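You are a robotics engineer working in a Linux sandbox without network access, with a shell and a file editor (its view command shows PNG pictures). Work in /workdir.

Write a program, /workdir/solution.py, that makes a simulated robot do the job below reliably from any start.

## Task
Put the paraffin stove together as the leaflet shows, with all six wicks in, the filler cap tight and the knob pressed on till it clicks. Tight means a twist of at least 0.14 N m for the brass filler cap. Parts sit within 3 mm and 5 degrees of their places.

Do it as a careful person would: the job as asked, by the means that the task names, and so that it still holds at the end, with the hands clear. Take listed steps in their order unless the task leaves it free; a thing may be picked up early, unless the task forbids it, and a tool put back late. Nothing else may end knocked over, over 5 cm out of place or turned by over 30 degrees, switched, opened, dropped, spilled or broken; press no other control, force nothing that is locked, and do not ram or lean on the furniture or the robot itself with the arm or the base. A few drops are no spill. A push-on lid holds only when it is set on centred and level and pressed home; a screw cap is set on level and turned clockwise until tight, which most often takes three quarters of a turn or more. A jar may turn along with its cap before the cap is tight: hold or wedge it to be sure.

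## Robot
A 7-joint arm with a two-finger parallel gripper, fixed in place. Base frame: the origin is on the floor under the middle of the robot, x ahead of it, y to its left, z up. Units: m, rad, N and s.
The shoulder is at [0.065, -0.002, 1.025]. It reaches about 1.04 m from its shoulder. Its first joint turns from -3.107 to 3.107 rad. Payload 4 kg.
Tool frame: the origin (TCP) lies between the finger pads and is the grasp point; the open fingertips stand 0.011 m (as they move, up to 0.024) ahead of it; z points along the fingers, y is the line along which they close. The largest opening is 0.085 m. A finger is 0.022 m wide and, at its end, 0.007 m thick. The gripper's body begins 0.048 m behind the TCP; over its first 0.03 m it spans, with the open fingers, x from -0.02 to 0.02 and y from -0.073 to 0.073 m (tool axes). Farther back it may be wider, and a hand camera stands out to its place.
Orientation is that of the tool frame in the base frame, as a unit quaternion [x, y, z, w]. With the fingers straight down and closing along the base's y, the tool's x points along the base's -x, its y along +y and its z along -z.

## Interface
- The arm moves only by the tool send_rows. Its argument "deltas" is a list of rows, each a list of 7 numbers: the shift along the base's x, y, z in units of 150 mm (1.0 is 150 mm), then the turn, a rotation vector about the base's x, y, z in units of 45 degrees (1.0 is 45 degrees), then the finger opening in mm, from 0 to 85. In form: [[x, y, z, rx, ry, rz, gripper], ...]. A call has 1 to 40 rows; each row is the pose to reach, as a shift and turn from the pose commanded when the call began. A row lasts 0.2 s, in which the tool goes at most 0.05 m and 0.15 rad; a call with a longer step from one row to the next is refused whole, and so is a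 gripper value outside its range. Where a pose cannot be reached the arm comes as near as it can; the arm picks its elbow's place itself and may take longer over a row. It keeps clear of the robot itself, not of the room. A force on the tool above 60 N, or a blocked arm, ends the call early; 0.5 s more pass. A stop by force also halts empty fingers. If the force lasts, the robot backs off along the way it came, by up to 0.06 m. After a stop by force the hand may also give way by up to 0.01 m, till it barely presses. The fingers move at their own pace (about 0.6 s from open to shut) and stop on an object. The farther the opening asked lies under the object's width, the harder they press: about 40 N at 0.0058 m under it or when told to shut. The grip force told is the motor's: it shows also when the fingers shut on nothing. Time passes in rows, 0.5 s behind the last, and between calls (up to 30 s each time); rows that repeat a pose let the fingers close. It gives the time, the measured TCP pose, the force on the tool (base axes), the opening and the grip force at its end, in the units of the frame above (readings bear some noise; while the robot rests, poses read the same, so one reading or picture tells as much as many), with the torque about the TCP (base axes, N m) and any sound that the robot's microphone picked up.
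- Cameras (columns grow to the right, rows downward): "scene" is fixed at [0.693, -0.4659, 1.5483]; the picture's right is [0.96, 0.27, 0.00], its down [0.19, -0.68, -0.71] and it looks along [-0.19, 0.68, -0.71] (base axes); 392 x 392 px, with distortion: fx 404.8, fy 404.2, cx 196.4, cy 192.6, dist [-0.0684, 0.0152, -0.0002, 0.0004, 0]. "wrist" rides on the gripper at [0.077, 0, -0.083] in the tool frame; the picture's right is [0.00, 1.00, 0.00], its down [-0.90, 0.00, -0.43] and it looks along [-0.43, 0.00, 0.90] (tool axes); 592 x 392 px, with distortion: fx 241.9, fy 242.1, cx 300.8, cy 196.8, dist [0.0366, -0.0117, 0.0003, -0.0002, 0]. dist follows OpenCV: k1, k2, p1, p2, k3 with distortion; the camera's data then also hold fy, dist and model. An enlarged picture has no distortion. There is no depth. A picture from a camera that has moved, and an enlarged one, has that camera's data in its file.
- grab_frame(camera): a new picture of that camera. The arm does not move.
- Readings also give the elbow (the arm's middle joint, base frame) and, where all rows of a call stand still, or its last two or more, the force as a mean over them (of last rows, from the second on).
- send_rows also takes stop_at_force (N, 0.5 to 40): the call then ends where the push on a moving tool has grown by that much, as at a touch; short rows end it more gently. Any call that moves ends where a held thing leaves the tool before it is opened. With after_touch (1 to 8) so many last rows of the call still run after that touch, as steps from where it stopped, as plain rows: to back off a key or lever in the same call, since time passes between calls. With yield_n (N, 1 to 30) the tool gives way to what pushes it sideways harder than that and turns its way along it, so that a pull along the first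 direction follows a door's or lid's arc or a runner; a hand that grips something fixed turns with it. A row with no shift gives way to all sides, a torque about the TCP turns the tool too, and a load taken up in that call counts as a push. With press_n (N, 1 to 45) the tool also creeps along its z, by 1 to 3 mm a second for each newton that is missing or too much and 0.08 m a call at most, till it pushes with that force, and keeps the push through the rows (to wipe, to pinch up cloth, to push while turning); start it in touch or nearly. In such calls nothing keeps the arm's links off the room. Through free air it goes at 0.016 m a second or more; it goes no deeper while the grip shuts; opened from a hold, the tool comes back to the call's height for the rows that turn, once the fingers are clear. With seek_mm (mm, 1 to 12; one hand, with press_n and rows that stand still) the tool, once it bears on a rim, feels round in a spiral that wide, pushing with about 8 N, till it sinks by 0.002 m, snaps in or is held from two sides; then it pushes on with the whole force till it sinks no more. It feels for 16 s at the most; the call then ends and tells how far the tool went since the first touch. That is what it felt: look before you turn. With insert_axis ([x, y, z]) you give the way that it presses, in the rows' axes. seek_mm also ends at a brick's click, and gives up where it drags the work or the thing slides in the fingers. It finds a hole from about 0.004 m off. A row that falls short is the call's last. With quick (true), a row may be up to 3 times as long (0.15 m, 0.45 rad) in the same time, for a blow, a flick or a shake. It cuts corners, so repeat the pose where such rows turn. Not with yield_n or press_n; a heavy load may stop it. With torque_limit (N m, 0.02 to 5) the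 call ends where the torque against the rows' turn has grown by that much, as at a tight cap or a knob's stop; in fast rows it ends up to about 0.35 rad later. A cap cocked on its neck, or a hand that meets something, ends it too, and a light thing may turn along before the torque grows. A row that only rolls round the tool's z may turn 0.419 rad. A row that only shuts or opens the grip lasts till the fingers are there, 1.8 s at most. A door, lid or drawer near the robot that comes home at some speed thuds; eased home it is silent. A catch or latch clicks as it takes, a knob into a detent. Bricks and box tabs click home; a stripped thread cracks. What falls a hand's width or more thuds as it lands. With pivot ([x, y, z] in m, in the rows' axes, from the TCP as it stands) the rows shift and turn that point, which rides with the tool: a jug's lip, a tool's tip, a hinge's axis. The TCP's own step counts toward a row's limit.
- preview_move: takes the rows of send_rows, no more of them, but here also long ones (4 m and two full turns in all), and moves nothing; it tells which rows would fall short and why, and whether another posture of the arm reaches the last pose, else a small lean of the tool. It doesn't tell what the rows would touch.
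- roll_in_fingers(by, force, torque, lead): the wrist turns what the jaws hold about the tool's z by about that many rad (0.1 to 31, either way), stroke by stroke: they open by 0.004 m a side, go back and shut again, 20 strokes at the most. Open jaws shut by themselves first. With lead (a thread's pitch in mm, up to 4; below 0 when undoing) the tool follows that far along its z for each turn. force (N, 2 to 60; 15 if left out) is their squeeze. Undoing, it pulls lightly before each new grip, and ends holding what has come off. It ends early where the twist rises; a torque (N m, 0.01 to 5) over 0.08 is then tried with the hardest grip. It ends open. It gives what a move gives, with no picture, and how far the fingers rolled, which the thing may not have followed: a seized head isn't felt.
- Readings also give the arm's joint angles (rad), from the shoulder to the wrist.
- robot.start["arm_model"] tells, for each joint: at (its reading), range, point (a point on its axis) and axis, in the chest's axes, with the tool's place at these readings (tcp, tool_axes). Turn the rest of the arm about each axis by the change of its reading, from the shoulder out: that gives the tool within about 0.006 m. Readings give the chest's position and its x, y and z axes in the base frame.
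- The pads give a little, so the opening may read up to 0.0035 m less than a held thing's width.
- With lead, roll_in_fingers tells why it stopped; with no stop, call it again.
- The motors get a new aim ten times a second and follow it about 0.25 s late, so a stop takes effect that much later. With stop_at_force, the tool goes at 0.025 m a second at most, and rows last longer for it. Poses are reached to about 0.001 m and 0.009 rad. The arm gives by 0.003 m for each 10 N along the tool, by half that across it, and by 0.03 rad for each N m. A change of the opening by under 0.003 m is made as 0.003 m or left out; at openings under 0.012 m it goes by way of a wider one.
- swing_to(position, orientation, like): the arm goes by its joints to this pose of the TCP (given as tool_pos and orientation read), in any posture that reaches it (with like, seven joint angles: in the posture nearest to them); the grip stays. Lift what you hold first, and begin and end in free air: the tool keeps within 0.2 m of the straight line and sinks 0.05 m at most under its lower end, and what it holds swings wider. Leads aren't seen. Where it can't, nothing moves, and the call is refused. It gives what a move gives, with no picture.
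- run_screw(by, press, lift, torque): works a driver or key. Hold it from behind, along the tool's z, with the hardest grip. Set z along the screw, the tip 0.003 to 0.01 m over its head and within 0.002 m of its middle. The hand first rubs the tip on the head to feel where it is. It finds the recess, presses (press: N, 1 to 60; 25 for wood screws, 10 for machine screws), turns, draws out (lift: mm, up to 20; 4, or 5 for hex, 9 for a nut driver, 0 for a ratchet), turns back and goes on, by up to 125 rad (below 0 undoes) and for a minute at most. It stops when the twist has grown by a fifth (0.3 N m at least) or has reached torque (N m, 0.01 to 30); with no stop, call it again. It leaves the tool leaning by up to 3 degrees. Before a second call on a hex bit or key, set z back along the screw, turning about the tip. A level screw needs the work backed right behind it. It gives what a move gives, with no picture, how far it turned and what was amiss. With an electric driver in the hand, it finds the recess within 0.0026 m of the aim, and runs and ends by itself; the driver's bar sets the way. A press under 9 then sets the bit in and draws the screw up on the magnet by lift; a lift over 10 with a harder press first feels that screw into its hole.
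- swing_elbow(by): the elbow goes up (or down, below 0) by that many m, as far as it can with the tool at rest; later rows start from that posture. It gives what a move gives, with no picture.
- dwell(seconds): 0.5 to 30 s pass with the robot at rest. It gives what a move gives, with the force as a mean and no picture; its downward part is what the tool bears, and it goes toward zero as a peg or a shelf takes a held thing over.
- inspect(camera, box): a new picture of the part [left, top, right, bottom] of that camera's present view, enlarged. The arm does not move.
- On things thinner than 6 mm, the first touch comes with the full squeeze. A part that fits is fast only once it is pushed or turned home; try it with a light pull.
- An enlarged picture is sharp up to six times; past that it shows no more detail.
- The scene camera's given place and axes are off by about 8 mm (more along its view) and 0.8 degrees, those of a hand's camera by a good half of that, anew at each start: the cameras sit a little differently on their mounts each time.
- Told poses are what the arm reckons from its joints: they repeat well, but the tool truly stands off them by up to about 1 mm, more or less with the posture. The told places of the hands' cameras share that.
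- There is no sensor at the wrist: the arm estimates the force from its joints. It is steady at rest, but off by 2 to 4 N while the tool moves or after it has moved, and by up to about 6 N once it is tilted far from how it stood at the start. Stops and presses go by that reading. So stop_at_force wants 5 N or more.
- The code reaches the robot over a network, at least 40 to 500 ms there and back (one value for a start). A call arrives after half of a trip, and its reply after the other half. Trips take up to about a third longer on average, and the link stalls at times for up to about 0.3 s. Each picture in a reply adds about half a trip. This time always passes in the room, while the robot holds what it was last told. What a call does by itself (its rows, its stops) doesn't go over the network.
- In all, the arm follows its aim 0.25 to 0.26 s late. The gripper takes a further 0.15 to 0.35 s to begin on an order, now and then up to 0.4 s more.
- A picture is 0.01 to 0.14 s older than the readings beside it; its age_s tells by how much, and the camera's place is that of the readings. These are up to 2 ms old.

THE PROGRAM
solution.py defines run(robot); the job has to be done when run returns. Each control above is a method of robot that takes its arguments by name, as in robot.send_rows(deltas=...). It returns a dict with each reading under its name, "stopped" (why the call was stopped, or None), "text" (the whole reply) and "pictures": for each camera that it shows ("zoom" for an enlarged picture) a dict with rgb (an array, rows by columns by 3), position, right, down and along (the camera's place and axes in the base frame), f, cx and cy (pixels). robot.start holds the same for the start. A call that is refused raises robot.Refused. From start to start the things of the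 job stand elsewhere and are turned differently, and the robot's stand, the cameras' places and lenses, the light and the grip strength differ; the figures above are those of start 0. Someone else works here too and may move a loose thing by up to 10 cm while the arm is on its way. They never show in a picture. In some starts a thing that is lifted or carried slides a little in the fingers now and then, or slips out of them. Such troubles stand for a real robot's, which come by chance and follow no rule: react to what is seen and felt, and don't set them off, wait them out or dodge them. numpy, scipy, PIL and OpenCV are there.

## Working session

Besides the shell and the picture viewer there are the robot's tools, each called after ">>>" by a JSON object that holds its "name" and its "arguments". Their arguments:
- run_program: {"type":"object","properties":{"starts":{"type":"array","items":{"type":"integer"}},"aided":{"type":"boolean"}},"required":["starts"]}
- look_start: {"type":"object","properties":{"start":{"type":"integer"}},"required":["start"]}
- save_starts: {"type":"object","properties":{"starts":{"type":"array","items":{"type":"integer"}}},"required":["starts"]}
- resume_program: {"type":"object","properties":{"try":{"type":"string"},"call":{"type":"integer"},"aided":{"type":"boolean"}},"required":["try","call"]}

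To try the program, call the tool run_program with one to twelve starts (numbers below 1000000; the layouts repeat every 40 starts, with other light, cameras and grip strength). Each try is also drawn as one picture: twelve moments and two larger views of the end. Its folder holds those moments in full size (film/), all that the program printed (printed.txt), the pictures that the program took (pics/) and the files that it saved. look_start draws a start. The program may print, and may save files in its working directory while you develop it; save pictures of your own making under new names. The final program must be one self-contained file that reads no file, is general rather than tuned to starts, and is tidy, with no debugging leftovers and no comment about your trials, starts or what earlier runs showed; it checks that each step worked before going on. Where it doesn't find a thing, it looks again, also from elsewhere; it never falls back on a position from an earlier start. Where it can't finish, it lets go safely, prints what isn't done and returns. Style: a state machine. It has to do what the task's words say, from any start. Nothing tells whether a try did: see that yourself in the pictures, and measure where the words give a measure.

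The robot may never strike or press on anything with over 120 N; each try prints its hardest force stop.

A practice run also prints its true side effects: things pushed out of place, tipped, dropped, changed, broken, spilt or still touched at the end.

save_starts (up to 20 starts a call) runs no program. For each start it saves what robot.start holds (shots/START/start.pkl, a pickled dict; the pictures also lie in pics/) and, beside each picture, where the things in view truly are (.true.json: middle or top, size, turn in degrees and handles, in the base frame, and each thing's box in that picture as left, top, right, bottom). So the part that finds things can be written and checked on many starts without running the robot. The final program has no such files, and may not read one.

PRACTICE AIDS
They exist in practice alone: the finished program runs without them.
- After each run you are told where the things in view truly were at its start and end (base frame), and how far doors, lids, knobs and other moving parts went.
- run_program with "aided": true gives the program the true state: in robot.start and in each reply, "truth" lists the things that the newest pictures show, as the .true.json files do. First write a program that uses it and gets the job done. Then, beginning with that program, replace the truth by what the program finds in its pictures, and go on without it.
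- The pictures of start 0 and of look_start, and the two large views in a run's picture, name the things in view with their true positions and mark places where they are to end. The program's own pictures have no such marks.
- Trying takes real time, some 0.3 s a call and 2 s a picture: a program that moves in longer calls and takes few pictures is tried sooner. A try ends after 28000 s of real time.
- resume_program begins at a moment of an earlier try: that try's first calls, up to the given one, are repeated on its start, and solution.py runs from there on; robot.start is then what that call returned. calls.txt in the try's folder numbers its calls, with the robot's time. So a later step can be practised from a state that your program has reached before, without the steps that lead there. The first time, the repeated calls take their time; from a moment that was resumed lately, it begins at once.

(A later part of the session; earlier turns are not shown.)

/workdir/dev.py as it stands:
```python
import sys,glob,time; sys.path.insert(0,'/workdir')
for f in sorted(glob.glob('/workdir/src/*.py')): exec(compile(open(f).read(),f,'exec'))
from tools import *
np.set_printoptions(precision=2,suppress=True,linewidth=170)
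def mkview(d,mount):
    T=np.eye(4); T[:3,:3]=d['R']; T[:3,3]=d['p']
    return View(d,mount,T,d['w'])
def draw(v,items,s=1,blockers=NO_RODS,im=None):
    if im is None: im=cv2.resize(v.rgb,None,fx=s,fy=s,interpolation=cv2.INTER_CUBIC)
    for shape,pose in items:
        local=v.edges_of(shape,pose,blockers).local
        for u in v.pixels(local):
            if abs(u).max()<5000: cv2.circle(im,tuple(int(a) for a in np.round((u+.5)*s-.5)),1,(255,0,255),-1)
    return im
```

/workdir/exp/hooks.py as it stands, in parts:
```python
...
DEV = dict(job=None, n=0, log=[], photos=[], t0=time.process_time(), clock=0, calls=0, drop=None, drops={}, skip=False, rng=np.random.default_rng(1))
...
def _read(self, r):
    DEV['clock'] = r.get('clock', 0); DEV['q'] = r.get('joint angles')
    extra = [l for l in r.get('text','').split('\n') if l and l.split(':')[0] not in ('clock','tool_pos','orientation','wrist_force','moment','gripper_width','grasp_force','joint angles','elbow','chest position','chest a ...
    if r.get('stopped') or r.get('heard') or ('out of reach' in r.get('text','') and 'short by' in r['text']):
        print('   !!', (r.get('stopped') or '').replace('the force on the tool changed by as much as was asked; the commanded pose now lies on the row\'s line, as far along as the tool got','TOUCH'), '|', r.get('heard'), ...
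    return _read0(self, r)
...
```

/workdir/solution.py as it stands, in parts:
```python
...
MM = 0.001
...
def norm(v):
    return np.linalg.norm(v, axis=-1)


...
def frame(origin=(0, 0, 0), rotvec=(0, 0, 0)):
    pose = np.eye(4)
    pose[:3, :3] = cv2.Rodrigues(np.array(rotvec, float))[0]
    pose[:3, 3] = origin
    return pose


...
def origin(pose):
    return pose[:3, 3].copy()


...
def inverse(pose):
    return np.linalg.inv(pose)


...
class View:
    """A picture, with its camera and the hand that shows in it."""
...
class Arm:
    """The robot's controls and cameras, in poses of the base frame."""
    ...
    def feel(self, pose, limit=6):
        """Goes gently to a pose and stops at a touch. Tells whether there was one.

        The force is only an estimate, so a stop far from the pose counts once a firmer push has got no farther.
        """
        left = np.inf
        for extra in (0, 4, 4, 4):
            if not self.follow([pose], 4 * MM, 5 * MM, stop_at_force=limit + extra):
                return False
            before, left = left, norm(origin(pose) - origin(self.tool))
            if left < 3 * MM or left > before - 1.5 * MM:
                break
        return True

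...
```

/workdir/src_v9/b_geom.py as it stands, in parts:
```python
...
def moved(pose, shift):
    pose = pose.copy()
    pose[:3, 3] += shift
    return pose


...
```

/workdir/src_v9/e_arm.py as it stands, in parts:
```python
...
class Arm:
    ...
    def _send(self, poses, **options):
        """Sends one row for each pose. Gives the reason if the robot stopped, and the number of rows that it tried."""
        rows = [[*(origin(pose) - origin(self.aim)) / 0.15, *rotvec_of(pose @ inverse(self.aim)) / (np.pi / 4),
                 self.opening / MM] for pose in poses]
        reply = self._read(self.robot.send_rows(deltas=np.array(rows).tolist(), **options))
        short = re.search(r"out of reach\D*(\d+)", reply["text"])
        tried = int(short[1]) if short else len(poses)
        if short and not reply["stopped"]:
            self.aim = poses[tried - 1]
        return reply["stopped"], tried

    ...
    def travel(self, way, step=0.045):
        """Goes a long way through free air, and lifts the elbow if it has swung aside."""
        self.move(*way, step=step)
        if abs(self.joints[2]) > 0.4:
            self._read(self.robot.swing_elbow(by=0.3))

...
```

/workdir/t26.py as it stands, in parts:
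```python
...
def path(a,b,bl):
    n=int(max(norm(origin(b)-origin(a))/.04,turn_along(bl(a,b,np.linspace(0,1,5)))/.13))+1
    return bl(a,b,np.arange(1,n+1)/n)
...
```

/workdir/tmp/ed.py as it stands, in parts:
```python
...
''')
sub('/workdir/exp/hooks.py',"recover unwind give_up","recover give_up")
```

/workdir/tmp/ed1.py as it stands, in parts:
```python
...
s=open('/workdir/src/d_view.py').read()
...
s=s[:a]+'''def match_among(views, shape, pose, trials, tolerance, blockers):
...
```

>>> {"name": "run_program", "arguments": {"starts": [30,31,32,33,34,35,36,37,38,39]}}

```text
start 30: the program ran to its end; ended at 835 s after 481 calls; force stops 0; side effects: none; picture: runs/035_start30/film.png
truly, at the start (base frame, m): stove tank middle [0.619, 0.392, 0.79], turned -45.0 degrees; cotton wick middle [0.308, 0.56, 0.772], turned -46.0 degrees; cotton wick middle [0.337, 0.529, 0.772], turned -46.0 degrees; cotton wick middle [0.366, 0.499, 0.772], turned -46.0 degrees; cotton wick middle [0.395, 0.468, 0.772], turned -46.0 degrees; cotton wick middle [0.424, 0.438, 0.772], turned -46.0 degrees; cotton wick middle [0.34, 0.59, 0.772], turned -46.0 degrees; stove leg middle [0.398, 0.529, 0.818], turned -46.0 degrees; stove leg middle [0.427, 0.499, 0.818], turned -46.0 degrees; stove leg middle [0.456, 0.468, 0.818], turned -46.0 degrees; inner burner sleeve middle [0.469, 0.331, 0.77], turned 149.0 degrees; outer burner sleeve middle [0.655, 0.195, 0.775], turned -45.0 degrees; green chimney middle [0.525, 0.562, 0.787], turned -54.0 degrees; black top ring middle [0.888, 0.171, 0.748], turned -39.0 degrees; pan support middle [0.431, 0.717, 0.755], turned -59.0 degrees; brass filler cap middle [0.737, 0.048, 0.748], turned 172.0 degrees
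truly, at the end (base frame, m): stove tank middle [0.62, 0.39, 0.79], turned -48.0 degrees; cotton wick middle [0.587, 0.384, 0.822], turned -93.0 degrees; cotton wick middle [0.597, 0.415, 0.822], turned -63.0 degrees; cotton wick middle [0.642, 0.366, 0.822], turned -93.0 degrees; cotton wick middle [0.629, 0.422, 0.822], turned -78.0 degrees; cotton wick middle [0.652, 0.398, 0.822], turned -33.0 degrees; cotton wick middle [0.61, 0.359, 0.822], turned -62.0 degrees; stove leg middle [0.637, 0.311, 0.868], turned -18.0 degrees; stove leg middle [0.541, 0.415, 0.868], turned -123.0 degrees; stove leg middle [0.681, 0.446, 0.868], turned -77.0 degrees; inner burner sleeve middle [0.62, 0.39, 0.855], turned 146.0 degrees; outer burner sleeve middle [0.62, 0.391, 0.86], turned -59.0 degrees; green chimney middle [0.62, 0.39, 0.872], turned -56.0 degrees; black top ring middle [0.619, 0.39, 0.938], turned -48.0 degrees; pan support middle [0.62, 0.389, 0.941], turned -48.0 degrees; brass filler cap middle [0.557, 0.334, 0.837], turned -159.0 degrees
carry: the part has left the fingers
carry: the part has left the fingers
The stove is complete.

start 31: the program ran to its end; ended at 756 s after 415 calls; force stops 0; side effects: none; picture: runs/035_start31/film.png
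truly, at the start (base frame, m): stove tank middle [0.514, 0.437, 0.79], turned -44.0 degrees; cotton wick middle [0.164, 0.573, 0.772], turned -45.0 degrees; cotton wick middle [0.193, 0.543, 0.772], turned -45.0 degrees; cotton wick middle [0.223, 0.513, 0.772], turned -45.0 degrees; cotton wick middle [0.252, 0.483, 0.772], turned -45.0 degrees; cotton wick middle [0.282, 0.453, 0.772], turned -45.0 degrees; cotton wick middle [0.195, 0.604, 0.772], turned -45.0 degrees; stove leg middle [0.254, 0.544, 0.818], turned -45.0 degrees; stove leg middle [0.283, 0.514, 0.818], turned -45.0 degrees; stove leg middle [0.313, 0.484, 0.818], turned -45.0 degrees; inner burner sleeve middle [0.357, 0.374, 0.77], turned 68.0 degrees; outer burner sleeve middle [0.547, 0.225, 0.775], turned -47.0 degrees; green chimney middle [0.431, 0.623, 0.787], turned -54.0 degrees; black top ring middle [0.765, 0.195, 0.748], turned -130.0 degrees; pan support middle [0.286, 0.755, 0.755], turned -33.0 degrees; brass filler cap middle [0.723, 0.014, 0.748], turned 36.0 degrees
truly, at the end (base frame, m): stove tank middle [0.514, 0.435, 0.79], turned -46.0 degrees; cotton wick middle [0.481, 0.427, 0.822], turned -91.0 degrees; cotton wick middle [0.49, 0.459, 0.822], turned -76.0 degrees; cotton wick middle [0.537, 0.411, 0.822], turned -76.0 degrees; cotton wick middle [0.523, 0.467, 0.822], turned -31.0 degrees; cotton wick middle [0.545, 0.443, 0.822], turned -16.0 degrees; cotton wick middle [0.504, 0.404, 0.822], turned -76.0 degrees; stove leg middle [0.534, 0.355, 0.868], turned -31.0 degrees; stove leg middle [0.435, 0.458, 0.868], turned -121.0 degrees; stove leg middle [0.573, 0.492, 0.868], turned -76.0 degrees; inner burner sleeve middle [0.513, 0.436, 0.855], turned 67.0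 degrees; outer burner sleeve middle [0.515, 0.435, 0.86], turned -18.0 degrees; green chimney middle [0.513, 0.436, 0.872], turned -70.0 degrees; black top ring middle [0.513, 0.435, 0.938], turned -46.0 degrees; pan support middle [0.513, 0.435, 0.941], turned -46.0 degrees; brass filler cap middle [0.454, 0.377, 0.837], turned 67.0 degrees
The stove is complete.

start 32: the program ran to its end; ended at 638 s after 395 calls; force stops 0; side effects: none; picture: runs/035_start32/film.png
truly, at the start (base frame, m): stove tank middle [0.583, 0.428, 0.79], turned -45.0 degrees; cotton wick middle [0.288, 0.595, 0.772], turned -39.0 degrees; cotton wick middle [0.321, 0.569, 0.772], turned -39.0 degrees; cotton wick middle [0.354, 0.543, 0.772], turned -39.0 degrees; cotton wick middle [0.387, 0.517, 0.772], turned -39.0 degrees; cotton wick middle [0.42, 0.491, 0.772], turned -39.0 degrees; cotton wick middle [0.316, 0.63, 0.772], turned -39.0 degrees; stove leg middle [0.381, 0.578, 0.818], turned -39.0 degrees; stove leg middle [0.414, 0.551, 0.818], turned -39.0 degrees; stove leg middle [0.447, 0.525, 0.818], turned -39.0 degrees; inner burner sleeve middle [0.52, 0.275, 0.77], turned -123.0 degrees; outer burner sleeve middle [0.613, 0.163, 0.775], turned 24.0 degrees; green chimney middle [0.506, 0.606, 0.787], turned -45.0 degrees; black top ring middle [0.814, 0.244, 0.748], turned -44.0 degrees; pan support middle [0.44, 0.777, 0.755], turned 151.0 degrees; brass filler cap middle [0.704, 0.102, 0.748], turned 23.0 degrees
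truly, at the end (base frame, m): stove tank middle [0.583, 0.427, 0.79], turned -46.0 degrees; cotton wick middle [0.551, 0.419, 0.822], turned -76.0 degrees; cotton wick middle [0.56, 0.451, 0.822], turned -61.0 degrees; cotton wick middle [0.592, 0.459, 0.822], turned -31.0 degrees; cotton wick middle [0.615, 0.436, 0.822], turned -16.0 degrees; cotton wick middle [0.574, 0.396, 0.822], turned -46.0 degrees; stove leg middle [0.381, 0.577, 0.818], turned -39.0 degrees; stove leg middle [0.414, 0.551, 0.818], turned -39.0 degrees; stove leg middle [0.626, 0.479, 0.898], turned -84.0 degrees; inner burner sleeve middle [0.584, 0.427, 0.855], turned -109.0 degrees; outer burner sleeve middle [0.583, 0.428, 0.86], turned 54.0 degrees; green chimney middle [0.584, 0.427, 0.872], turned -60.0 degrees; black top ring middle [0.814, 0.244, 0.748], turned -44.0 degrees; pan support middle [0.44, 0.777, 0.755], turned 151.0 degrees; brass filler cap middle [0.523, 0.369, 0.837], turned 53.0 degrees; red wick knob middle [0.664, 0.405, 0.837], turned -94.0 degrees
Not done: leg, leg, leg, top ring, pan support

start 33: the program ran to its end; ended at 1077 s after 575 calls; force stops 0; side effects: none; picture: runs/035_start33/film.png
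truly, at the start (base frame, m): stove tank middle [0.472, 0.249, 0.79], turned -44.0 degrees; cotton wick middle [0.139, 0.422, 0.772], turned -58.0 degrees; cotton wick middle [0.161, 0.386, 0.772], turned -58.0 degrees; cotton wick middle [0.183, 0.35, 0.772], turned -58.0 degrees; cotton wick middle [0.205, 0.315, 0.772], turned -58.0 degrees; cotton wick middle [0.227, 0.279, 0.772], turned -58.0 degrees; cotton wick middle [0.177, 0.445, 0.772], turned -58.0 degrees; stove leg middle [0.221, 0.373, 0.818], turned -58.0 degrees; stove leg middle [0.243, 0.338, 0.818], turned -58.0 degrees; stove leg middle [0.265, 0.302, 0.818], turned -58.0 degrees; inner burner sleeve middle [0.512, -0.004, 0.77], turned -166.0 degrees; outer burner sleeve middle [0.582, 0.114, 0.775], turned 43.0 degrees; green chimney middle [0.4, 0.435, 0.787], turned -45.0 degrees; black top ring middle [0.745, 0.04, 0.748], turned -136.0 degrees; pan support middle [0.267, 0.552, 0.755], turned 22.0 degrees; brass filler cap middle [0.581, -0.066, 0.748], turned 119.0 degrees
truly, at the end (base frame, m): stove tank middle [0.476, 0.244, 0.79], turned -49.0 degrees; cotton wick middle [0.443, 0.238, 0.822], turned -125.0 degrees; cotton wick middle [0.454, 0.269, 0.822], turned -49.0 degrees; cotton wick middle [0.497, 0.219, 0.822], turned -35.0 degrees; cotton wick middle [0.487, 0.275, 0.822], turned -64.0 degrees; cotton wick middle [0.508, 0.25, 0.822], turned -33.0 degrees; cotton wick middle [0.464, 0.213, 0.822], turned -109.0 degrees; stove leg middle [0.491, 0.163, 0.868], turned -34.0 degrees; stove leg middle [0.399, 0.271, 0.868], turned -124.0 degrees; stove leg middle [0.538, 0.297, 0.868], turned -139.0 degrees; inner burner sleeve middle [0.476, 0.244, 0.855], turned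 -123.0 degrees; outer burner sleeve middle [0.476, 0.244, 0.86], turned 52.0 degrees; green chimney middle [0.476, 0.245, 0.872], turned -62.0 degrees; black top ring middle [0.476, 0.244, 0.938], turned -49.0 degrees; pan support middle [0.476, 0.244, 0.941], turned -50.0 degrees; brass filler cap middle [0.412, 0.189, 0.837], turned 146.0 degrees
The stove is complete.

start 34: the program ran to its end; ended at 765 s after 432 calls; force stops 0; side effects: none; picture: runs/035_start34/film.png
truly, at the start (base frame, m): stove tank middle [0.5, 0.211, 0.79], turned -47.0 degrees; cotton wick middle [0.157, 0.358, 0.772], turned -42.0 degrees; cotton wick middle [0.188, 0.33, 0.772], turned -42.0 degrees; cotton wick middle [0.22, 0.302, 0.772], turned -42.0 degrees; cotton wick middle [0.251, 0.274, 0.772], turned -42.0 degrees; cotton wick middle [0.282, 0.246, 0.772], turned -42.0 degrees; cotton wick middle [0.186, 0.391, 0.772], turned -42.0 degrees; stove leg middle [0.249, 0.335, 0.818], turned -42.0 degrees; stove leg middle [0.28, 0.307, 0.818], turned -42.0 degrees; stove leg middle [0.312, 0.279, 0.818], turned -42.0 degrees; inner burner sleeve middle [0.619, -0.097, 0.77], turned -18.0 degrees; outer burner sleeve middle [0.548, 0.012, 0.775], turned -44.0 degrees; green chimney middle [0.371, 0.387, 0.787], turned 47.0 degrees; black top ring middle [0.755, 0.024, 0.748], turned -46.0 degrees; pan support middle [0.283, 0.567, 0.755], turned 155.0 degrees; brass filler cap middle [0.707, -0.198, 0.748], turned -59.0 degrees
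truly, at the end (base frame, m): stove tank middle [0.499, 0.21, 0.79], turned -47.0 degrees; cotton wick middle [0.466, 0.203, 0.822], turned -107.0 degrees; cotton wick middle [0.476, 0.234, 0.822], turned -47.0 degrees; cotton wick middle [0.521, 0.185, 0.822], turned -2.0 degrees; cotton wick middle [0.508, 0.241, 0.822], turned -47.0 degrees; cotton wick middle [0.532, 0.217, 0.822], turned -122.0 degrees; cotton wick middle [0.489, 0.178, 0.822], turned -92.0 degrees; stove leg middle [0.517, 0.13, 0.868], turned -17.0 degrees; stove leg middle [0.421, 0.234, 0.868], turned -137.0 degrees; stove leg middle [0.559, 0.266, 0.868], turned -107.0 degrees; inner burner sleeve middle [0.5, 0.21, 0.855], turned 25.0 degrees; outer burner sleeve middle [0.498, 0.21, 0.86], turned -16.0 degrees; green chimney middle [0.498, 0.21, 0.872], turned 14.0 degrees; black top ring middle [0.498, 0.211, 0.938], turned -47.0 degrees; pan support middle [0.498, 0.211, 0.941], turned 133.0 degrees; brass filler cap middle [0.437, 0.153, 0.837], turned 41.0 degrees
approach: the chimney is not where it was
The stove is complete.

start 35: the program ran to its end; ended at 748 s after 419 calls; force stops 0; side effects: none; picture: runs/035_start35/film.png
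truly, at the start (base frame, m): stove tank middle [0.455, 0.404, 0.79], turned -42.0 degrees; cotton wick middle [0.138, 0.553, 0.772], turned -45.0 degrees; cotton wick middle [0.168, 0.523, 0.772], turned -45.0 degrees; cotton wick middle [0.198, 0.494, 0.772], turned -45.0 degrees; cotton wick middle [0.228, 0.464, 0.772], turned -45.0 degrees; cotton wick middle [0.258, 0.434, 0.772], turned -45.0 degrees; cotton wick middle [0.169, 0.584, 0.772], turned -45.0 degrees; stove leg middle [0.229, 0.525, 0.818], turned -45.0 degrees; stove leg middle [0.259, 0.495, 0.818], turned -45.0 degrees; stove leg middle [0.289, 0.466, 0.818], turned -45.0 degrees; inner burner sleeve middle [0.36, 0.28, 0.77], turned 51.0 degrees; outer burner sleeve middle [0.526, 0.16, 0.775], turned -43.0 degrees; green chimney middle [0.369, 0.595, 0.787], turned 138.0 degrees; black top ring middle [0.715, 0.211, 0.748], turned -44.0 degrees; pan support middle [0.3, 0.784, 0.755], turned 77.0 degrees; brass filler cap middle [0.574, 0.314, 0.748], turned 152.0 degrees
truly, at the end (base frame, m): stove tank middle [0.46, 0.399, 0.79], turned -48.0 degrees; cotton wick middle [0.428, 0.393, 0.822], turned -93.0 degrees; cotton wick middle [0.437, 0.424, 0.822], turned -63.0 degrees; cotton wick middle [0.482, 0.375, 0.822], turned -78.0 degrees; cotton wick middle [0.47, 0.43, 0.822], turned -33.0 degrees; cotton wick middle [0.492, 0.406, 0.822], turned -18.0 degrees; cotton wick middle [0.449, 0.368, 0.822], turned -78.0 degrees; stove leg middle [0.477, 0.319, 0.868], turned -33.0 degrees; stove leg middle [0.382, 0.425, 0.868], turned -123.0 degrees; stove leg middle [0.521, 0.455, 0.868], turned -78.0 degrees; inner burner sleeve middle [0.46, 0.4, 0.855], turned 48.0 degrees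; outer burner sleeve middle [0.46, 0.399, 0.86], turned -16.0 degrees; green chimney middle [0.459, 0.4, 0.872], turned 121.0 degrees; black top ring middle [0.458, 0.4, 0.938], turned -48.0 degrees; pan support middle [0.458, 0.4, 0.941], turned 42.0 degrees; brass filler cap middle [0.397, 0.343, 0.837], turned -163.0 degrees
The stove is complete.

start 36: the program ran to its end; ended at 862 s after 416 calls; force stops 0; side effects: none; picture: runs/035_start36/film.png
truly, at the start (base frame, m): stove tank middle [0.371, 0.357, 0.79], turned -45.0 degrees; cotton wick middle [0.064, 0.508, 0.772], turned -45.0 degrees; cotton wick middle [0.094, 0.478, 0.772], turned -45.0 degrees; cotton wick middle [0.124, 0.449, 0.772], turned -45.0 degrees; cotton wick middle [0.154, 0.419, 0.772], turned -45.0 degrees; cotton wick middle [0.183, 0.389, 0.772], turned -45.0 degrees; cotton wick middle [0.095, 0.539, 0.772], turned -45.0 degrees; stove leg middle [0.155, 0.48, 0.818], turned -45.0 degrees; stove leg middle [0.185, 0.45, 0.818], turned -45.0 degrees; stove leg middle [0.214, 0.421, 0.818], turned -45.0 degrees; inner burner sleeve middle [0.49, 0.047, 0.77], turned -111.0 degrees; outer burner sleeve middle [0.407, 0.16, 0.775], turned -45.0 degrees; green chimney middle [0.293, 0.541, 0.787], turned -45.0 degrees; black top ring middle [0.609, 0.148, 0.748], turned -44.0 degrees; pan support middle [0.173, 0.636, 0.755], turned -47.0 degrees; brass filler cap middle [0.231, 0.276, 0.748], turned -75.0 degrees
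truly, at the end (base frame, m): stove tank middle [0.422, 0.318, 0.79], turned -45.0 degrees; cotton wick middle [0.39, 0.309, 0.822], turned -75.0 degrees; cotton wick middle [0.398, 0.341, 0.822], turned -45.0 degrees; cotton wick middle [0.43, 0.35, 0.822], turned -30.0 degrees; cotton wick middle [0.454, 0.327, 0.822], turned -15.0 degrees; cotton wick middle [0.414, 0.286, 0.822], turned -89.0 degrees; stove leg middle [0.444, 0.239, 0.868], turned -30.0 degrees; stove leg middle [0.343, 0.339, 0.868], turned -120.0 degrees; stove leg middle [0.48, 0.376, 0.868], turned -120.0 degrees; inner burner sleeve middle [0.422, 0.318, 0.855], turned -64.0 degrees; outer burner sleeve middle [0.422, 0.318, 0.86], turned -28.0 degrees; green chimney middle [0.422, 0.318, 0.872], turned -75.0 degrees; black top ring middle [0.422, 0.317, 0.938], turned -45.0 degrees; pan support middle [0.422, 0.318, 0.941], turned -45.0 degrees; brass filler cap middle [0.363, 0.258, 0.837], turned -87.0 degrees; leaflet middle [0.54, 0.545, 0.873], turned -43.0 degrees
The stove is complete.

start 37: the program ran to its end; ended at 684 s after 410 calls; force stops 0; side effects: none; picture: runs/035_start37/film.png
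truly, at the start (base frame, m): stove tank middle [0.553, 0.405, 0.79], turned -45.0 degrees; cotton wick middle [0.187, 0.579, 0.772], turned -47.0 degrees; cotton wick middle [0.216, 0.548, 0.772], turned -47.0 degrees; cotton wick middle [0.245, 0.518, 0.772], turned -47.0 degrees; cotton wick middle [0.273, 0.487, 0.772], turned -47.0 degrees; cotton wick middle [0.302, 0.456, 0.772], turned -47.0 degrees; cotton wick middle [0.22, 0.609, 0.772], turned -47.0 degrees; stove leg middle [0.277, 0.548, 0.818], turned -47.0 degrees; stove leg middle [0.305, 0.517, 0.818], turned -47.0 degrees; stove leg middle [0.334, 0.486, 0.818], turned -47.0 degrees; inner burner sleeve middle [0.652, 0.085, 0.77], turned -21.0 degrees; outer burner sleeve middle [0.576, 0.192, 0.775], turned -42.0 degrees; green chimney middle [0.446, 0.569, 0.787], turned -46.0 degrees; black top ring middle [0.781, 0.196, 0.748], turned -45.0 degrees; pan support middle [0.334, 0.717, 0.755], turned -112.0 degrees; brass filler cap middle [0.745, -0.022, 0.748], turned 38.0 degrees
truly, at the end (base frame, m): stove tank middle [0.556, 0.401, 0.79], turned -50.0 degrees; cotton wick middle [0.524, 0.396, 0.822], turned -96.0 degrees; cotton wick middle [0.535, 0.426, 0.822], turned -80.0 degrees; cotton wick middle [0.577, 0.376, 0.822], turned -81.0 degrees; cotton wick middle [0.568, 0.432, 0.822], turned -35.0 degrees; cotton wick middle [0.588, 0.408, 0.822], turned -20.0 degrees; cotton wick middle [0.544, 0.37, 0.822], turned -81.0 degrees; stove leg middle [0.57, 0.321, 0.868], turned -35.0 degrees; stove leg middle [0.479, 0.43, 0.868], turned -125.0 degrees; stove leg middle [0.619, 0.454, 0.868], turned -80.0 degrees; inner burner sleeve middle [0.557, 0.402, 0.855], turned 4.0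 degrees; outer burner sleeve middle [0.557, 0.401, 0.86], turned -18.0 degrees; green chimney middle [0.556, 0.402, 0.872], turned -64.0 degrees; black top ring middle [0.556, 0.402, 0.938], turned -51.0 degrees; pan support middle [0.557, 0.401, 0.941], turned -141.0 degrees; brass filler cap middle [0.492, 0.347, 0.837], turned 51.0 degrees
The stove is complete.

start 38: the program ran to its end; ended at 688 s after 422 calls; force stops 0; side effects: none; picture: runs/035_start38/film.png
truly, at the start (base frame, m): stove tank middle [0.583, 0.357, 0.79], turned -45.0 degrees; cotton wick middle [0.217, 0.501, 0.772], turned -48.0 degrees; cotton wick middle [0.246, 0.47, 0.772], turned -48.0 degrees; cotton wick middle [0.274, 0.439, 0.772], turned -48.0 degrees; cotton wick middle [0.302, 0.408, 0.772], turned -48.0 degrees; cotton wick middle [0.331, 0.377, 0.772], turned -48.0 degrees; cotton wick middle [0.25, 0.531, 0.772], turned -48.0 degrees; stove leg middle [0.306, 0.469, 0.818], turned -48.0 degrees; stove leg middle [0.335, 0.438, 0.818], turned -48.0 degrees; stove leg middle [0.363, 0.407, 0.818], turned -48.0 degrees; inner burner sleeve middle [0.68, 0.071, 0.77], turned -45.0 degrees; outer burner sleeve middle [0.607, 0.129, 0.775], turned 122.0 degrees; green chimney middle [0.501, 0.535, 0.787], turned -46.0 degrees; black top ring middle [0.813, 0.163, 0.748], turned -45.0 degrees; pan support middle [0.456, 0.7, 0.755], turned -46.0 degrees; brass filler cap middle [0.701, 0.278, 0.748], turned 43.0 degrees
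truly, at the end (base frame, m): stove tank middle [0.585, 0.354, 0.79], turned -48.0 degrees; cotton wick middle [0.552, 0.348, 0.822], turned -109.0 degrees; cotton wick middle [0.563, 0.378, 0.822], turned -65.0 degrees; cotton wick middle [0.607, 0.33, 0.822], turned -79.0 degrees; cotton wick middle [0.595, 0.385, 0.822], turned -79.0 degrees; cotton wick middle [0.617, 0.361, 0.822], turned -79.0 degrees; cotton wick middle [0.575, 0.323, 0.822], turned -93.0 degrees; stove leg middle [0.602, 0.273, 0.868], turned -19.0 degrees; stove leg middle [0.508, 0.38, 0.868], turned -124.0 degrees; stove leg middle [0.647, 0.409, 0.868], turned -78.0 degrees; inner burner sleeve middle [0.585, 0.354, 0.855], turned -4.0 degrees; outer burner sleeve middle [0.586, 0.354, 0.86], turned 149.0 degrees; green chimney middle [0.586, 0.355, 0.872], turned -64.0 degrees; black top ring middle [0.585, 0.355, 0.938], turned -49.0 degrees; pan support middle [0.584, 0.355, 0.941], turned -47.0 degrees; brass filler cap middle [0.523, 0.298, 0.837], turned -34.0 degrees
The stove is complete.

start 39: the program ran to its end; ended at 994 s after 474 calls; force stops 0; side effects: none; picture: runs/035_start39/film.png
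truly, at the start (base frame, m): stove tank middle [0.513, 0.216, 0.79], turned -45.0 degrees; cotton wick middle [0.151, 0.386, 0.772], turned -51.0 degrees; cotton wick middle [0.178, 0.353, 0.772], turned -51.0 degrees; cotton wick middle [0.204, 0.321, 0.772], turned -51.0 degrees; cotton wick middle [0.231, 0.288, 0.772], turned -51.0 degrees; cotton wick middle [0.257, 0.256, 0.772], turned -51.0 degrees; cotton wick middle [0.185, 0.414, 0.772], turned -51.0 degrees; stove leg middle [0.238, 0.349, 0.818], turned -51.0 degrees; stove leg middle [0.265, 0.316, 0.818], turned -51.0 degrees; stove leg middle [0.291, 0.283, 0.818], turned -51.0 degrees; inner burner sleeve middle [0.617, -0.065, 0.77], turned -105.0 degrees; outer burner sleeve middle [0.549, 0.018, 0.775], turned -45.0 degrees; green chimney middle [0.414, 0.393, 0.787], turned -29.0 degrees; black top ring middle [0.772, 0.003, 0.748], turned -49.0 degrees; pan support middle [0.284, 0.499, 0.755], turned -50.0 degrees; brass filler cap middle [0.676, -0.189, 0.748], turned -152.0 degrees
truly, at the end (base frame, m): stove tank middle [0.517, 0.21, 0.79], turned -50.0 degrees; cotton wick middle [0.484, 0.204, 0.822], turned -125.0 degrees; cotton wick middle [0.495, 0.235, 0.822], turned -65.0 degrees; cotton wick middle [0.538, 0.185, 0.822], turned -50.0 degrees; cotton wick middle [0.528, 0.242, 0.822], turned -50.0 degrees; cotton wick middle [0.549, 0.215, 0.822], turned -27.0 degrees; cotton wick middle [0.505, 0.179, 0.822], turned -95.0 degrees; stove leg middle [0.531, 0.129, 0.868], turned 175.0 degrees; stove leg middle [0.44, 0.238, 0.868], turned -112.0 degrees; stove leg middle [0.58, 0.263, 0.868], turned -140.0 degrees; inner burner sleeve middle [0.516, 0.21, 0.855], turned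 -79.0 degrees; outer burner sleeve middle [0.516, 0.21, 0.86], turned -19.0 degrees; green chimney middle [0.517, 0.21, 0.872], turned -70.0 degrees; black top ring middle [0.517, 0.21, 0.938], turned -51.0 degrees; pan support middle [0.518, 0.209, 0.941], turned -50.0 degrees; brass filler cap middle [0.453, 0.156, 0.837], turned -156.0 degrees
carry: the part has left the fingers
carry: the part has left the fingers
The stove is complete.
```

```bash
cd /workdir
awk '$1>=300{print $1":"$4}' runs/035_start32/calls.txt | tr '\n' ' ' | sed 's/send_rows/s/g; s/inspect/i/g; s/swing_elbow/E/g' | fold -w 200; echo; ls runs/035_start32/pics | grep png | tail -50 | tr '\n' ' '; cat > t84.py <<'E'
import sys,glob,numpy as np,cv2
from PIL import Image
run,a,b=sys.argv[1],int(sys.argv[2]),int(sys.argv[3]); per=int(sys.argv[4]) if len(sys.argv)>4 else 5; w=1500//per
ims=[]
for f in sorted(glob.glob('runs/'+run+'/pics/*.png')):
    n=int(f.split('/')[-1].split('_')[0])
    if a<=n<=b:
        im=cv2.resize(np.array(Image.open(f).convert('RGB')),(w,w*2//3),interpolation=cv2.INTER_AREA); im=np.clip(255*(im/255.)**.75,0,255).astype(np.uint8); cv2.putText(im,str(n),(4,18),0,.6,(255,255,0),2); ims.append(im)
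while len(ims)%per: ims.append(ims[0]*0)
Image.fromarray(np.vstack([np.hstack(ims[k:k+per]) for k in range(0,len(ims),per)])).save('tmp/seq.png')
E
```

```text
300:s 301:s 302:s 303:s 304:i 305:s 306:i 307:i 308:i 309:s 310:i 311:s 312:i 313:i 314:i 315:s 316:i 317:s 318:i 319:s 320:i 321:s 322:i 323:i 324:i 325:s 326:i 327:s 328:i 329:i 330:i 331:s 332:i 33
3:s 334:i 335:i 336:i 337:s 338:i 339:s 340:i 341:i 342:i 343:s 344:i 345:s 346:i 347:i 348:i 349:s 350:i 351:s 352:i 353:i 354:i 355:s 356:i 357:s 358:i 359:i 360:i 361:s 362:i 363:s 364:i 365:i 366:
i 367:s 368:i 369:s 370:i 371:i 372:i 373:s 374:i 375:s 376:i 377:i 378:i 379:s 380:i 381:s 382:i 383:i 384:i 385:s 386:i 387:s 388:i 389:i 390:i 391:s 392:s 393:s 394:s 395:s 
351_zoom.png 353_zoom.png 355_zoom.png 357_zoom.png 358_zoom.png 359_zoom.png 361_zoom.png 363_zoom.png 364_zoom.png 365_zoom.png 367_zoom.png 369_zoom.png 370_zoom.png 371_zoom.png 373_zoom.png 375_zoom.png 376_zoom.png 377_zoom.png 379_zoom.png 381_zoom.png 382_zoom.png 383_zoom.png 386_zoom.png 388_zoom.png 389_zoom.png 390_zoom.png 392_zoom.png 394_zoom.png 395_zoom.png 396_zoom.png 398_zoom.png 400_zoom.png 401_zoom.png 402_zoom.png 404_zoom.png 406_zoom.png 407_zoom.png 408_zoom.png 410_zoom.png 412_zoom.png 413_zoom.png 414_zoom.png 416_zoom.png 418_zoom.png 419_zoom.png 420_zoom.png 422_zoom.png 425_zoom.png 426_zoom.png 427_zoom.png 
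```

View /workdir/runs/035_start32/film.png

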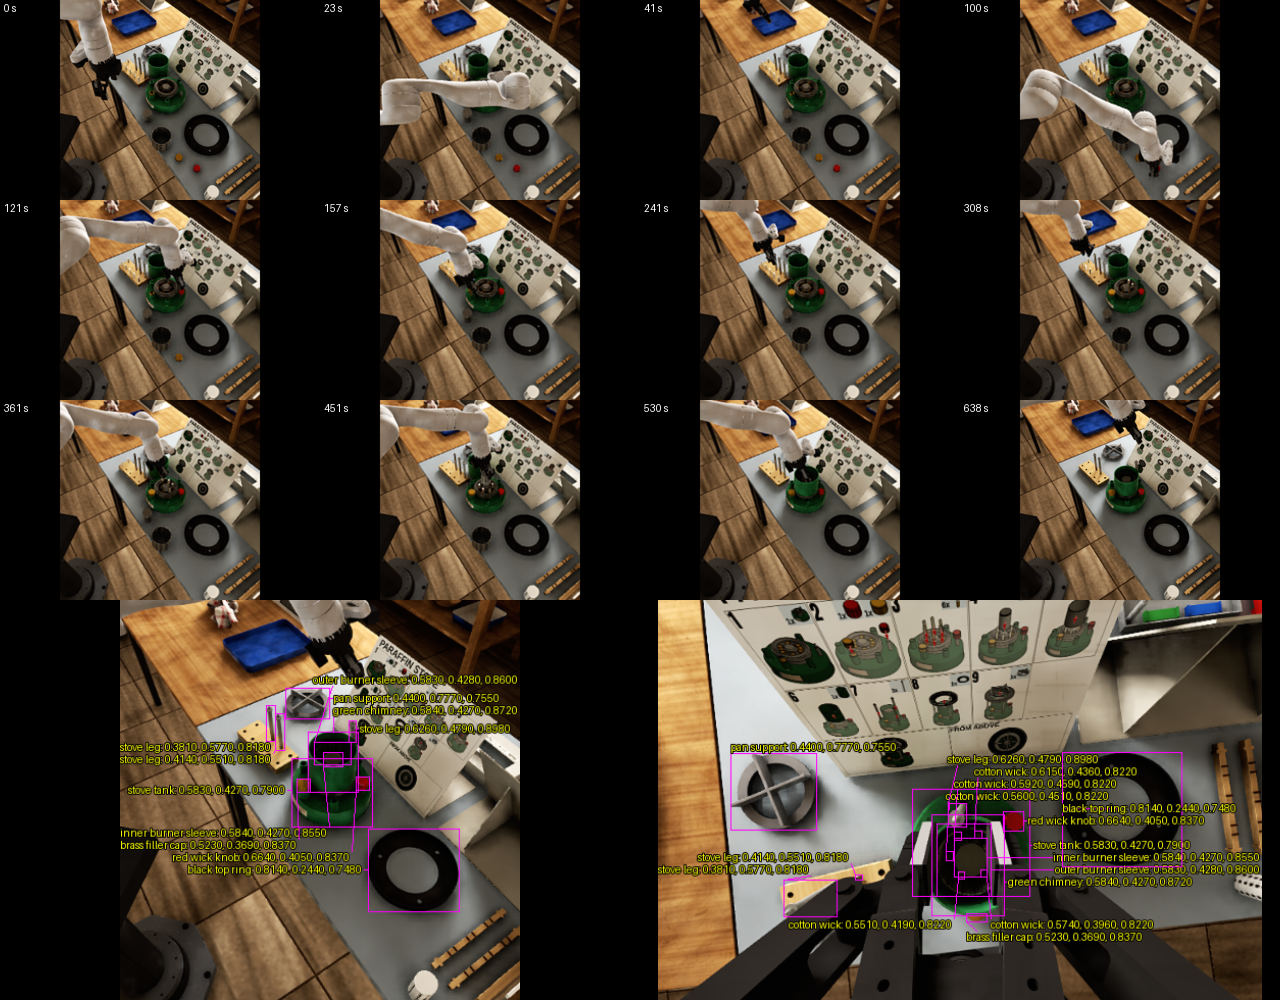

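```bash
cd /workdir && python t84.py 035_start32 326 359 5
```

```text
(no output)
```

View /workdir/tmp/seq.png

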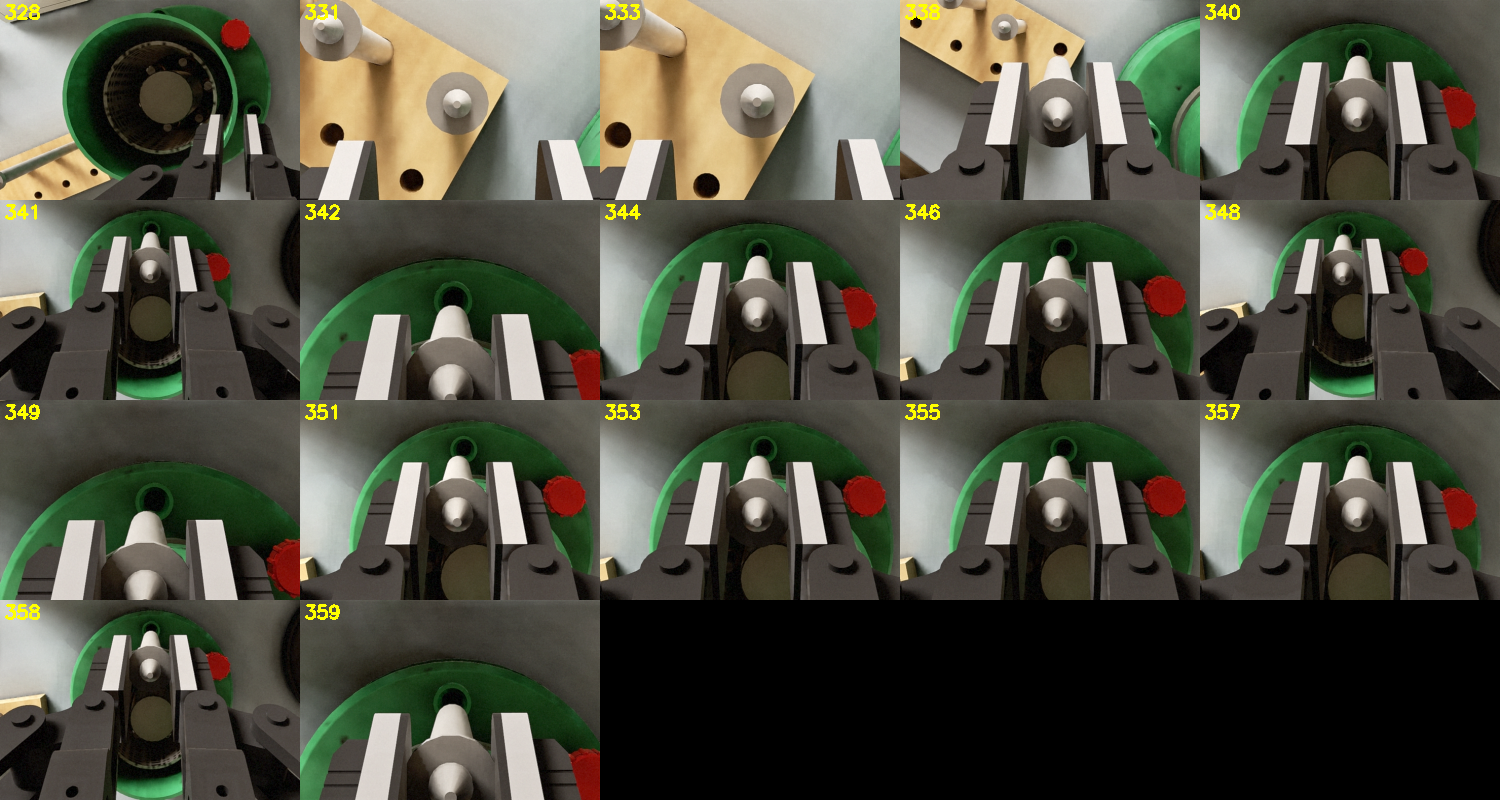

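>>> {"name": "save_starts", "arguments": {"starts": [32,33,39,30,24]}}

```text
shots/32: start.pkl, pics/000_scene.true.json, pics/000_wrist.true.json
shots/33: start.pkl, pics/000_scene.true.json, pics/000_wrist.true.json
shots/39: start.pkl, pics/000_scene.true.json, pics/000_wrist.true.json
shots/30: start.pkl, pics/000_scene.true.json, pics/000_wrist.true.json
shots/24: start.pkl, pics/000_scene.true.json, pics/000_wrist.true.json
```

```bash
cd /workdir && cat runs/035_start32/pics/340_zoom.json; echo; ls runs/035_start32/pics | head -20 | tr '\n' ' '; head -12 runs/035_start32/calls.txt; cat show.py | head -50
```

```text
{"position": [0.6615, 0.5069, 1.19], "right": [0.701, -0.7132, 0.0077], "down": [-0.7132, -0.7009, 0.0066], "along": [0.0007, -0.0102, -1.0], "f": 935.9, "cx": 323.8, "cy": 45.6, "age_s": 0.049}
000_scene.json 000_scene.png 000_wrist.json 000_wrist.png 002_scene.json 002_scene.png 005_zoom.json 005_zoom.png 006_zoom.json 006_zoom.png 008_zoom.json 008_zoom.png 012_zoom.json 012_zoom.png 016_zoom.json 016_zoom.png 019_zoom.json 019_zoom.png 023_zoom.json 023_zoom.png 1 1.2 s send_rows
2 1.4 s grab_frame
3 9.7 s swing_to
4 9.8 s inspect
5 12.5 s inspect
6 13.9 s send_rows
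7 14.1 s inspect
8 16.8 s send_rows
9 18.5 s send_rows
10 18.6 s inspect
11 22.9 s send_rows
12 24.5 s swing_elbow
"""show.py run [view numbers, suffix - for no overlay]: overlays the logged room"""
from dev import *
WB=[True]
class Run:
    def __init__(s,run):
        s.dir=f'/workdir/runs/{run}' if '_' in run else glob.glob(f'/workdir/runs/{run}*')[0]
        s.files=sorted(glob.glob(s.dir+'/pics/*_zoom.png'),key=lambda f:int(f.split('/')[-1].split('_')[0])); s.d=pickle.load(open(s.dir+'/log.pkl','rb')); s.log=s.d['log']; s.photos=s.d['photos']
        s.mount=Mount(); s.mount.offset=[e for e in s.log if 'snap' in e][-1]['snap']['mount']
        if WB[0]:
            first=min(n for n in range(2,14) if abs(s.view(n).focal-s.view(0).focal)<1 and abs(s.view(n-1).focal-s.view(0).focal)>1 and n>=6)
            room,_=s.room([e for e in s.log if 'snap' in e][0]['snap']); E=Eyes(s,room); E.balance_colours([s.view(n) for n in range(first-4,first)])
    def view(s,n):
        f=s.files[n]; d=json.load(open(f[:-4]+'.json')); d['rgb']=np.array(Image.open(f).convert('RGB'))
        v=View(d,s.mount,s.photos[n]['tool'],s.photos[n]['width']); v.n=n; return v
    def entry(s,n): return [e for e in s.log if n in e.get('views',())][-1]
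    def room(s,snap):
        r=Room(); r.table=snap['table']; r.clutter=s.d['clutter']; r.free=s.d['free']; r.map_points=s.d['map_points']; T=[r.tank,r.rack,*r.parts]
        for t,(p,b,st) in zip(T,snap['things']): t.pose=None if p is None else p.copy(); t.base=None if b is None else T[b]; t.step=None if st is None else STEPS[st]
        return r,(None if snap['part'] is None else T[snap['part']])
    def truth(s,n,name):
        T=s.photos[n]['truth'] or []; T=T.get('things',[]) if isinstance(T,dict) else T
        return [t for t in T if name in t['name']]
    def result(s,n):
        e=s.entry(n); room,part=s.room(e['after']); w=e['what']
        if w=='measure_stove': return room.stove(),room.tank.pose,room.rods(without=[room.tank,*room.seated()])
        if w=='measure_held': return part.shape,e['snap']['tool']@(e['result'][0] if isinstance(e['result'],tuple) else e['result']),NO_RODS
        if w=='measure_loose': return part.shape,part.pose,room.rods(without=[part])
        return part.shape,e['result'][2],room.rods(without=[part])
if __name__=='__main__':
    R=Run(sys.argv[1]); ims=[]
    for a in sys.argv[2:]:
        n=int(a.rstrip('-')); v=R.view(n)
        if a.endswith('-'): ims.append(v.rgb.copy())
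        else: sh,p,b=R.result(n); ims.append(draw(v,[(sh,p)],blockers=b))
        cv2.putText(ims[-1],a,(5,20),0,.6,(255,255,0),2)
    mosaic(ims,2 if len(ims)<=4 else 3,'/workdir/tmp/show.png',1 if len(ims)<=4 else .8)
```

```bash
cd /workdir && cat > replay.py <<'E'
"""replay.py RUN_startS : runs the program that made an unaided try once more on that try's pictures, with the hooks' log."""
import sys, glob, json, os, pickle
from PIL import Image
run_dir = os.path.abspath('/workdir/runs/' + sys.argv[1]); seed = sys.argv[1].split('start')[1]
exec(compile(open(run_dir + '/solution.py').read() + open('/workdir/exp/hooks.py').read(), 'sol', 'exec'))
def load(f):
    d = json.load(open(f[:-4] + '.json')); d['rgb'] = np.array(Image.open(f).convert('RGB')); return d
number = lambda f: int(f.split('/')[-1].split('_')[0])
class Over(BaseException): pass
class Replay:
    class Refused(Exception): pass
    def __init__(s):
        s.start = pickle.load(open('/workdir/shots/%s/start.pkl' % seed, 'rb'))
        s.zooms = sorted(glob.glob(run_dir + '/pics/*_zoom.png'), key=number)
        s.scenes = sorted(glob.glob(run_dir + '/pics/*_scene.png'), key=number)[1:]
        s.tool = frame(s.start['tool_pos'], Rotation.from_quat(s.start['orientation']).as_rotvec()); s.width = .085
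    def reply(s, **k):
        return {**dict(tool_pos=origin(s.tool), orientation=Rotation.from_matrix(s.tool[:3, :3]).as_quat(), wrist_force=[0, 0, 0], gripper_width=s.width, stopped=None, text='', clock=0, heard=None), 'joint angles': [0] * 7, **k}
    def send_rows(s, deltas, **o):
        r = np.array(deltas[-1]); p = origin(s.tool) + r[:3] * .15
        s.tool = frame(rotvec=r[3:6] * np.pi / 4) @ s.tool; s.tool[:3, 3] = p
        job = DEV['job']; s.width = r[6] * MM if r[6] > 0 or job.grip is None else job.grip.width
        snap = 'stop_at_force' in o and o['stop_at_force'] == 5
        return s.reply(heard='snap' if snap else None)
    def swing_to(s, position, orientation, like): s.tool = frame(position, Rotation.from_quat(orientation).as_rotvec()); return s.reply()
    def swing_elbow(s, by): return s.reply()
    def roll_in_fingers(s, **k): return s.reply(stopped='torque')
    def grab_frame(s, camera): return dict(pictures=dict(scene=load(s.scenes.pop(0))))
    def inspect(s, camera, box): return dict(pictures=dict(zoom=load(s.zooms.pop(0))))
robot = Replay()
_photo1 = Arm.photo
def _photo2(self, *a, **k):
    if not robot.zooms: raise Over
    true = View(load(robot.zooms[0]), self.mount).told @ inverse(self.camera_in_tool)
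    off = norm(origin(true) - origin(self.tool))
    if off > .012: print('   ## OUT OF STEP by %.0f mm at picture %d' % (off * 1e3, number(robot.zooms[0])))
    DEV['lost'] = DEV.get('lost', 0) + 1 if off > .03 else 0
    if DEV['lost'] > 8: raise Over
    self.tool = self.aim = robot.tool = true
    return _photo1(self, *a, **k)
Arm.photo = _photo2
os.chdir(run_dir)
try: run(robot)
except Over: print('OVER')
E
(python replay.py 035_start32 > tmp/replay32.txt 2>&1 &  python replay.py 035_start33 > tmp/replay33.txt 2>&1; wait); grep -c "OUT OF STEP" tmp/replay3?.txt; awk '/choose_part leg/{p=1} p' tmp/replay32.txt | cut -c1-170 | head -50
```

```text
tmp/replay32.txt:19
tmp/replay33.txt:22
```

```bash
cd /workdir && cut -c1-170 tmp/replay32.txt | head -40; tail -5 tmp/replay32.txt | cut -c1-200
```

```text
>> find_tank knob t=0 cpu=0 call=0
>> survey knob t=0 cpu=5 call=16
>> choose_part knob t=0 cpu=68 call=34
>> approach knob t=0 cpu=68 call=34
      grip cost 0.39 (15, 0, 0, 1) rel -6 pitch 15 roll 0 crowd 0.0 open 14 (786.8 69.0 0.0) tilt 0.0 dir 0 yaw 0.0
      measure_loose v [20] score 0.69 (785.8 70.0 0.0) tilt 0.0 dir 0 yaw 0.0 
      measure_loose v [21] score 0.66 (785.5 70.0 0.0) tilt 0.0 dir 0 yaw 0.0 
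>> take_hold knob t=0 cpu=69 call=38
>> carry knob t=0 cpu=69 call=41
      setting cost 0.04 seat rel -4 pitch 15 roll 0 (664.7 407.6 89.4) tilt 0.0 dir 153 yaw 30.0
      measure_held v [22] 0.56/15 0.68/20 0.66/18  change [ 0.9 -0.1  1.3] 6.0deg w 27.5 
>> line_up knob t=0 cpu=70 call=45
      measure_held v [23] 0.51/14 0.54/14 0.73/22  change [ 0.7 -1.   0.2] 0.5deg w 27.5 
      measure_stove v [24, 25] scores 0.68 (583.6 429.5 0.0) tilt 0.0 dir 0 yaw -45.0 
      measure_held v [26] 0.63/17 0.69/19 0.66/18  change [ 0.5  0.1 -0.5] 0.3deg w 27.5 
      measure_stove v [27, 28] scores 0.62 (583.5 429.6 0.0) tilt 0.0 dir 0 yaw -45.0 
>> lower knob t=0 cpu=71 call=52
>> let_go knob t=0 cpu=71 call=53
      measure_seated v [29] 0.72/27 0.75/24 score 0.72 off [0.3 0.1 0. ] tilt 0.0 yaw -0.0 
>> press_knob knob t=0 cpu=72 call=56
   !!  | snap | F [0 0 0] w 27.5 tcp [667.4 409.5 869.7] q [0 0 0 0 0 0 0] []
>> choose_part filler cap t=0 cpu=72 call=61
>> approach filler cap t=0 cpu=72 call=61
      grip cost 0.26 (10, 0, 0, 0) rel 6 pitch 10 roll 0 crowd 0.0 open 14 (704.9 102.2 0.0) tilt 0.0 dir 0 yaw 0.0
      measure_loose v [30] score 0.72 (704.9 102.7 0.0) tilt 0.0 dir 0 yaw 0.0 
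      measure_loose v [31] score 0.74 (704.8 103.3 0.0) tilt 0.0 dir 0 yaw 0.0 
>> take_hold filler cap t=0 cpu=72 call=65
>> carry filler cap t=0 cpu=72 call=68
      setting cost 0.04 seat rel 6 pitch 10 roll 0 (524.0 370.2 92.0) tilt 0.0 dir 24 yaw 30.0
      measure_held v [32] 0.58/18 0.66/22 0.68/22  change [0.7 0.3 0.3] 6.9deg w 31.6 
>> line_up filler cap t=0 cpu=73 call=72
      measure_held v [33] 0.59/20 0.60/17 0.59/19  change [ 0.4  0.  -0.4] 1.2deg w 31.6 
      measure_stove v [34, 35] scores 0.77 (583.1 429.3 0.0) tilt 0.0 dir 0 yaw -45.1 
      measure_held v [36] 0.64/20 0.64/19 0.70/22  change [ 0.7 -0.5  0.5] 1.8deg w 31.6 
      measure_stove v [37, 38] scores 0.79 (582.8 429.4 0.0) tilt 0.0 dir 0 yaw -45.1 
>> lower filler cap t=0 cpu=75 call=79
>> let_go filler cap t=0 cpu=75 call=80
      measure_seated v [39] 0.75/31 0.78/32 score 0.75 off [ 0.1  0.5 -0. ] tilt 0.2 yaw 0.0 
>> tighten_cap filler cap t=0 cpu=75 call=83
   !! torque | None | F [0 0 0] w 45.6 tcp [523.4 370.6 858.9] q [0 0 0 0 0 0 0] []
      measure_held v [96] 0.59/16 0.64/17 0.47/12  change [-0.1  0.1 -0.1] 0.2deg w 10.0 
>> give_up wick t=0 cpu=116 call=199
Not done: wick, wick, wick, wick, inner sleeve, outer sleeve, chimney, leg, leg, leg, top ring, pan support
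      setting cost 5.35 ASIDE rel -6 pitch 16 roll -1 (623.8 269.4 0.0) tilt 0.0 dir 35 yaw 75.0
                                                                                                                                                                                                        
```

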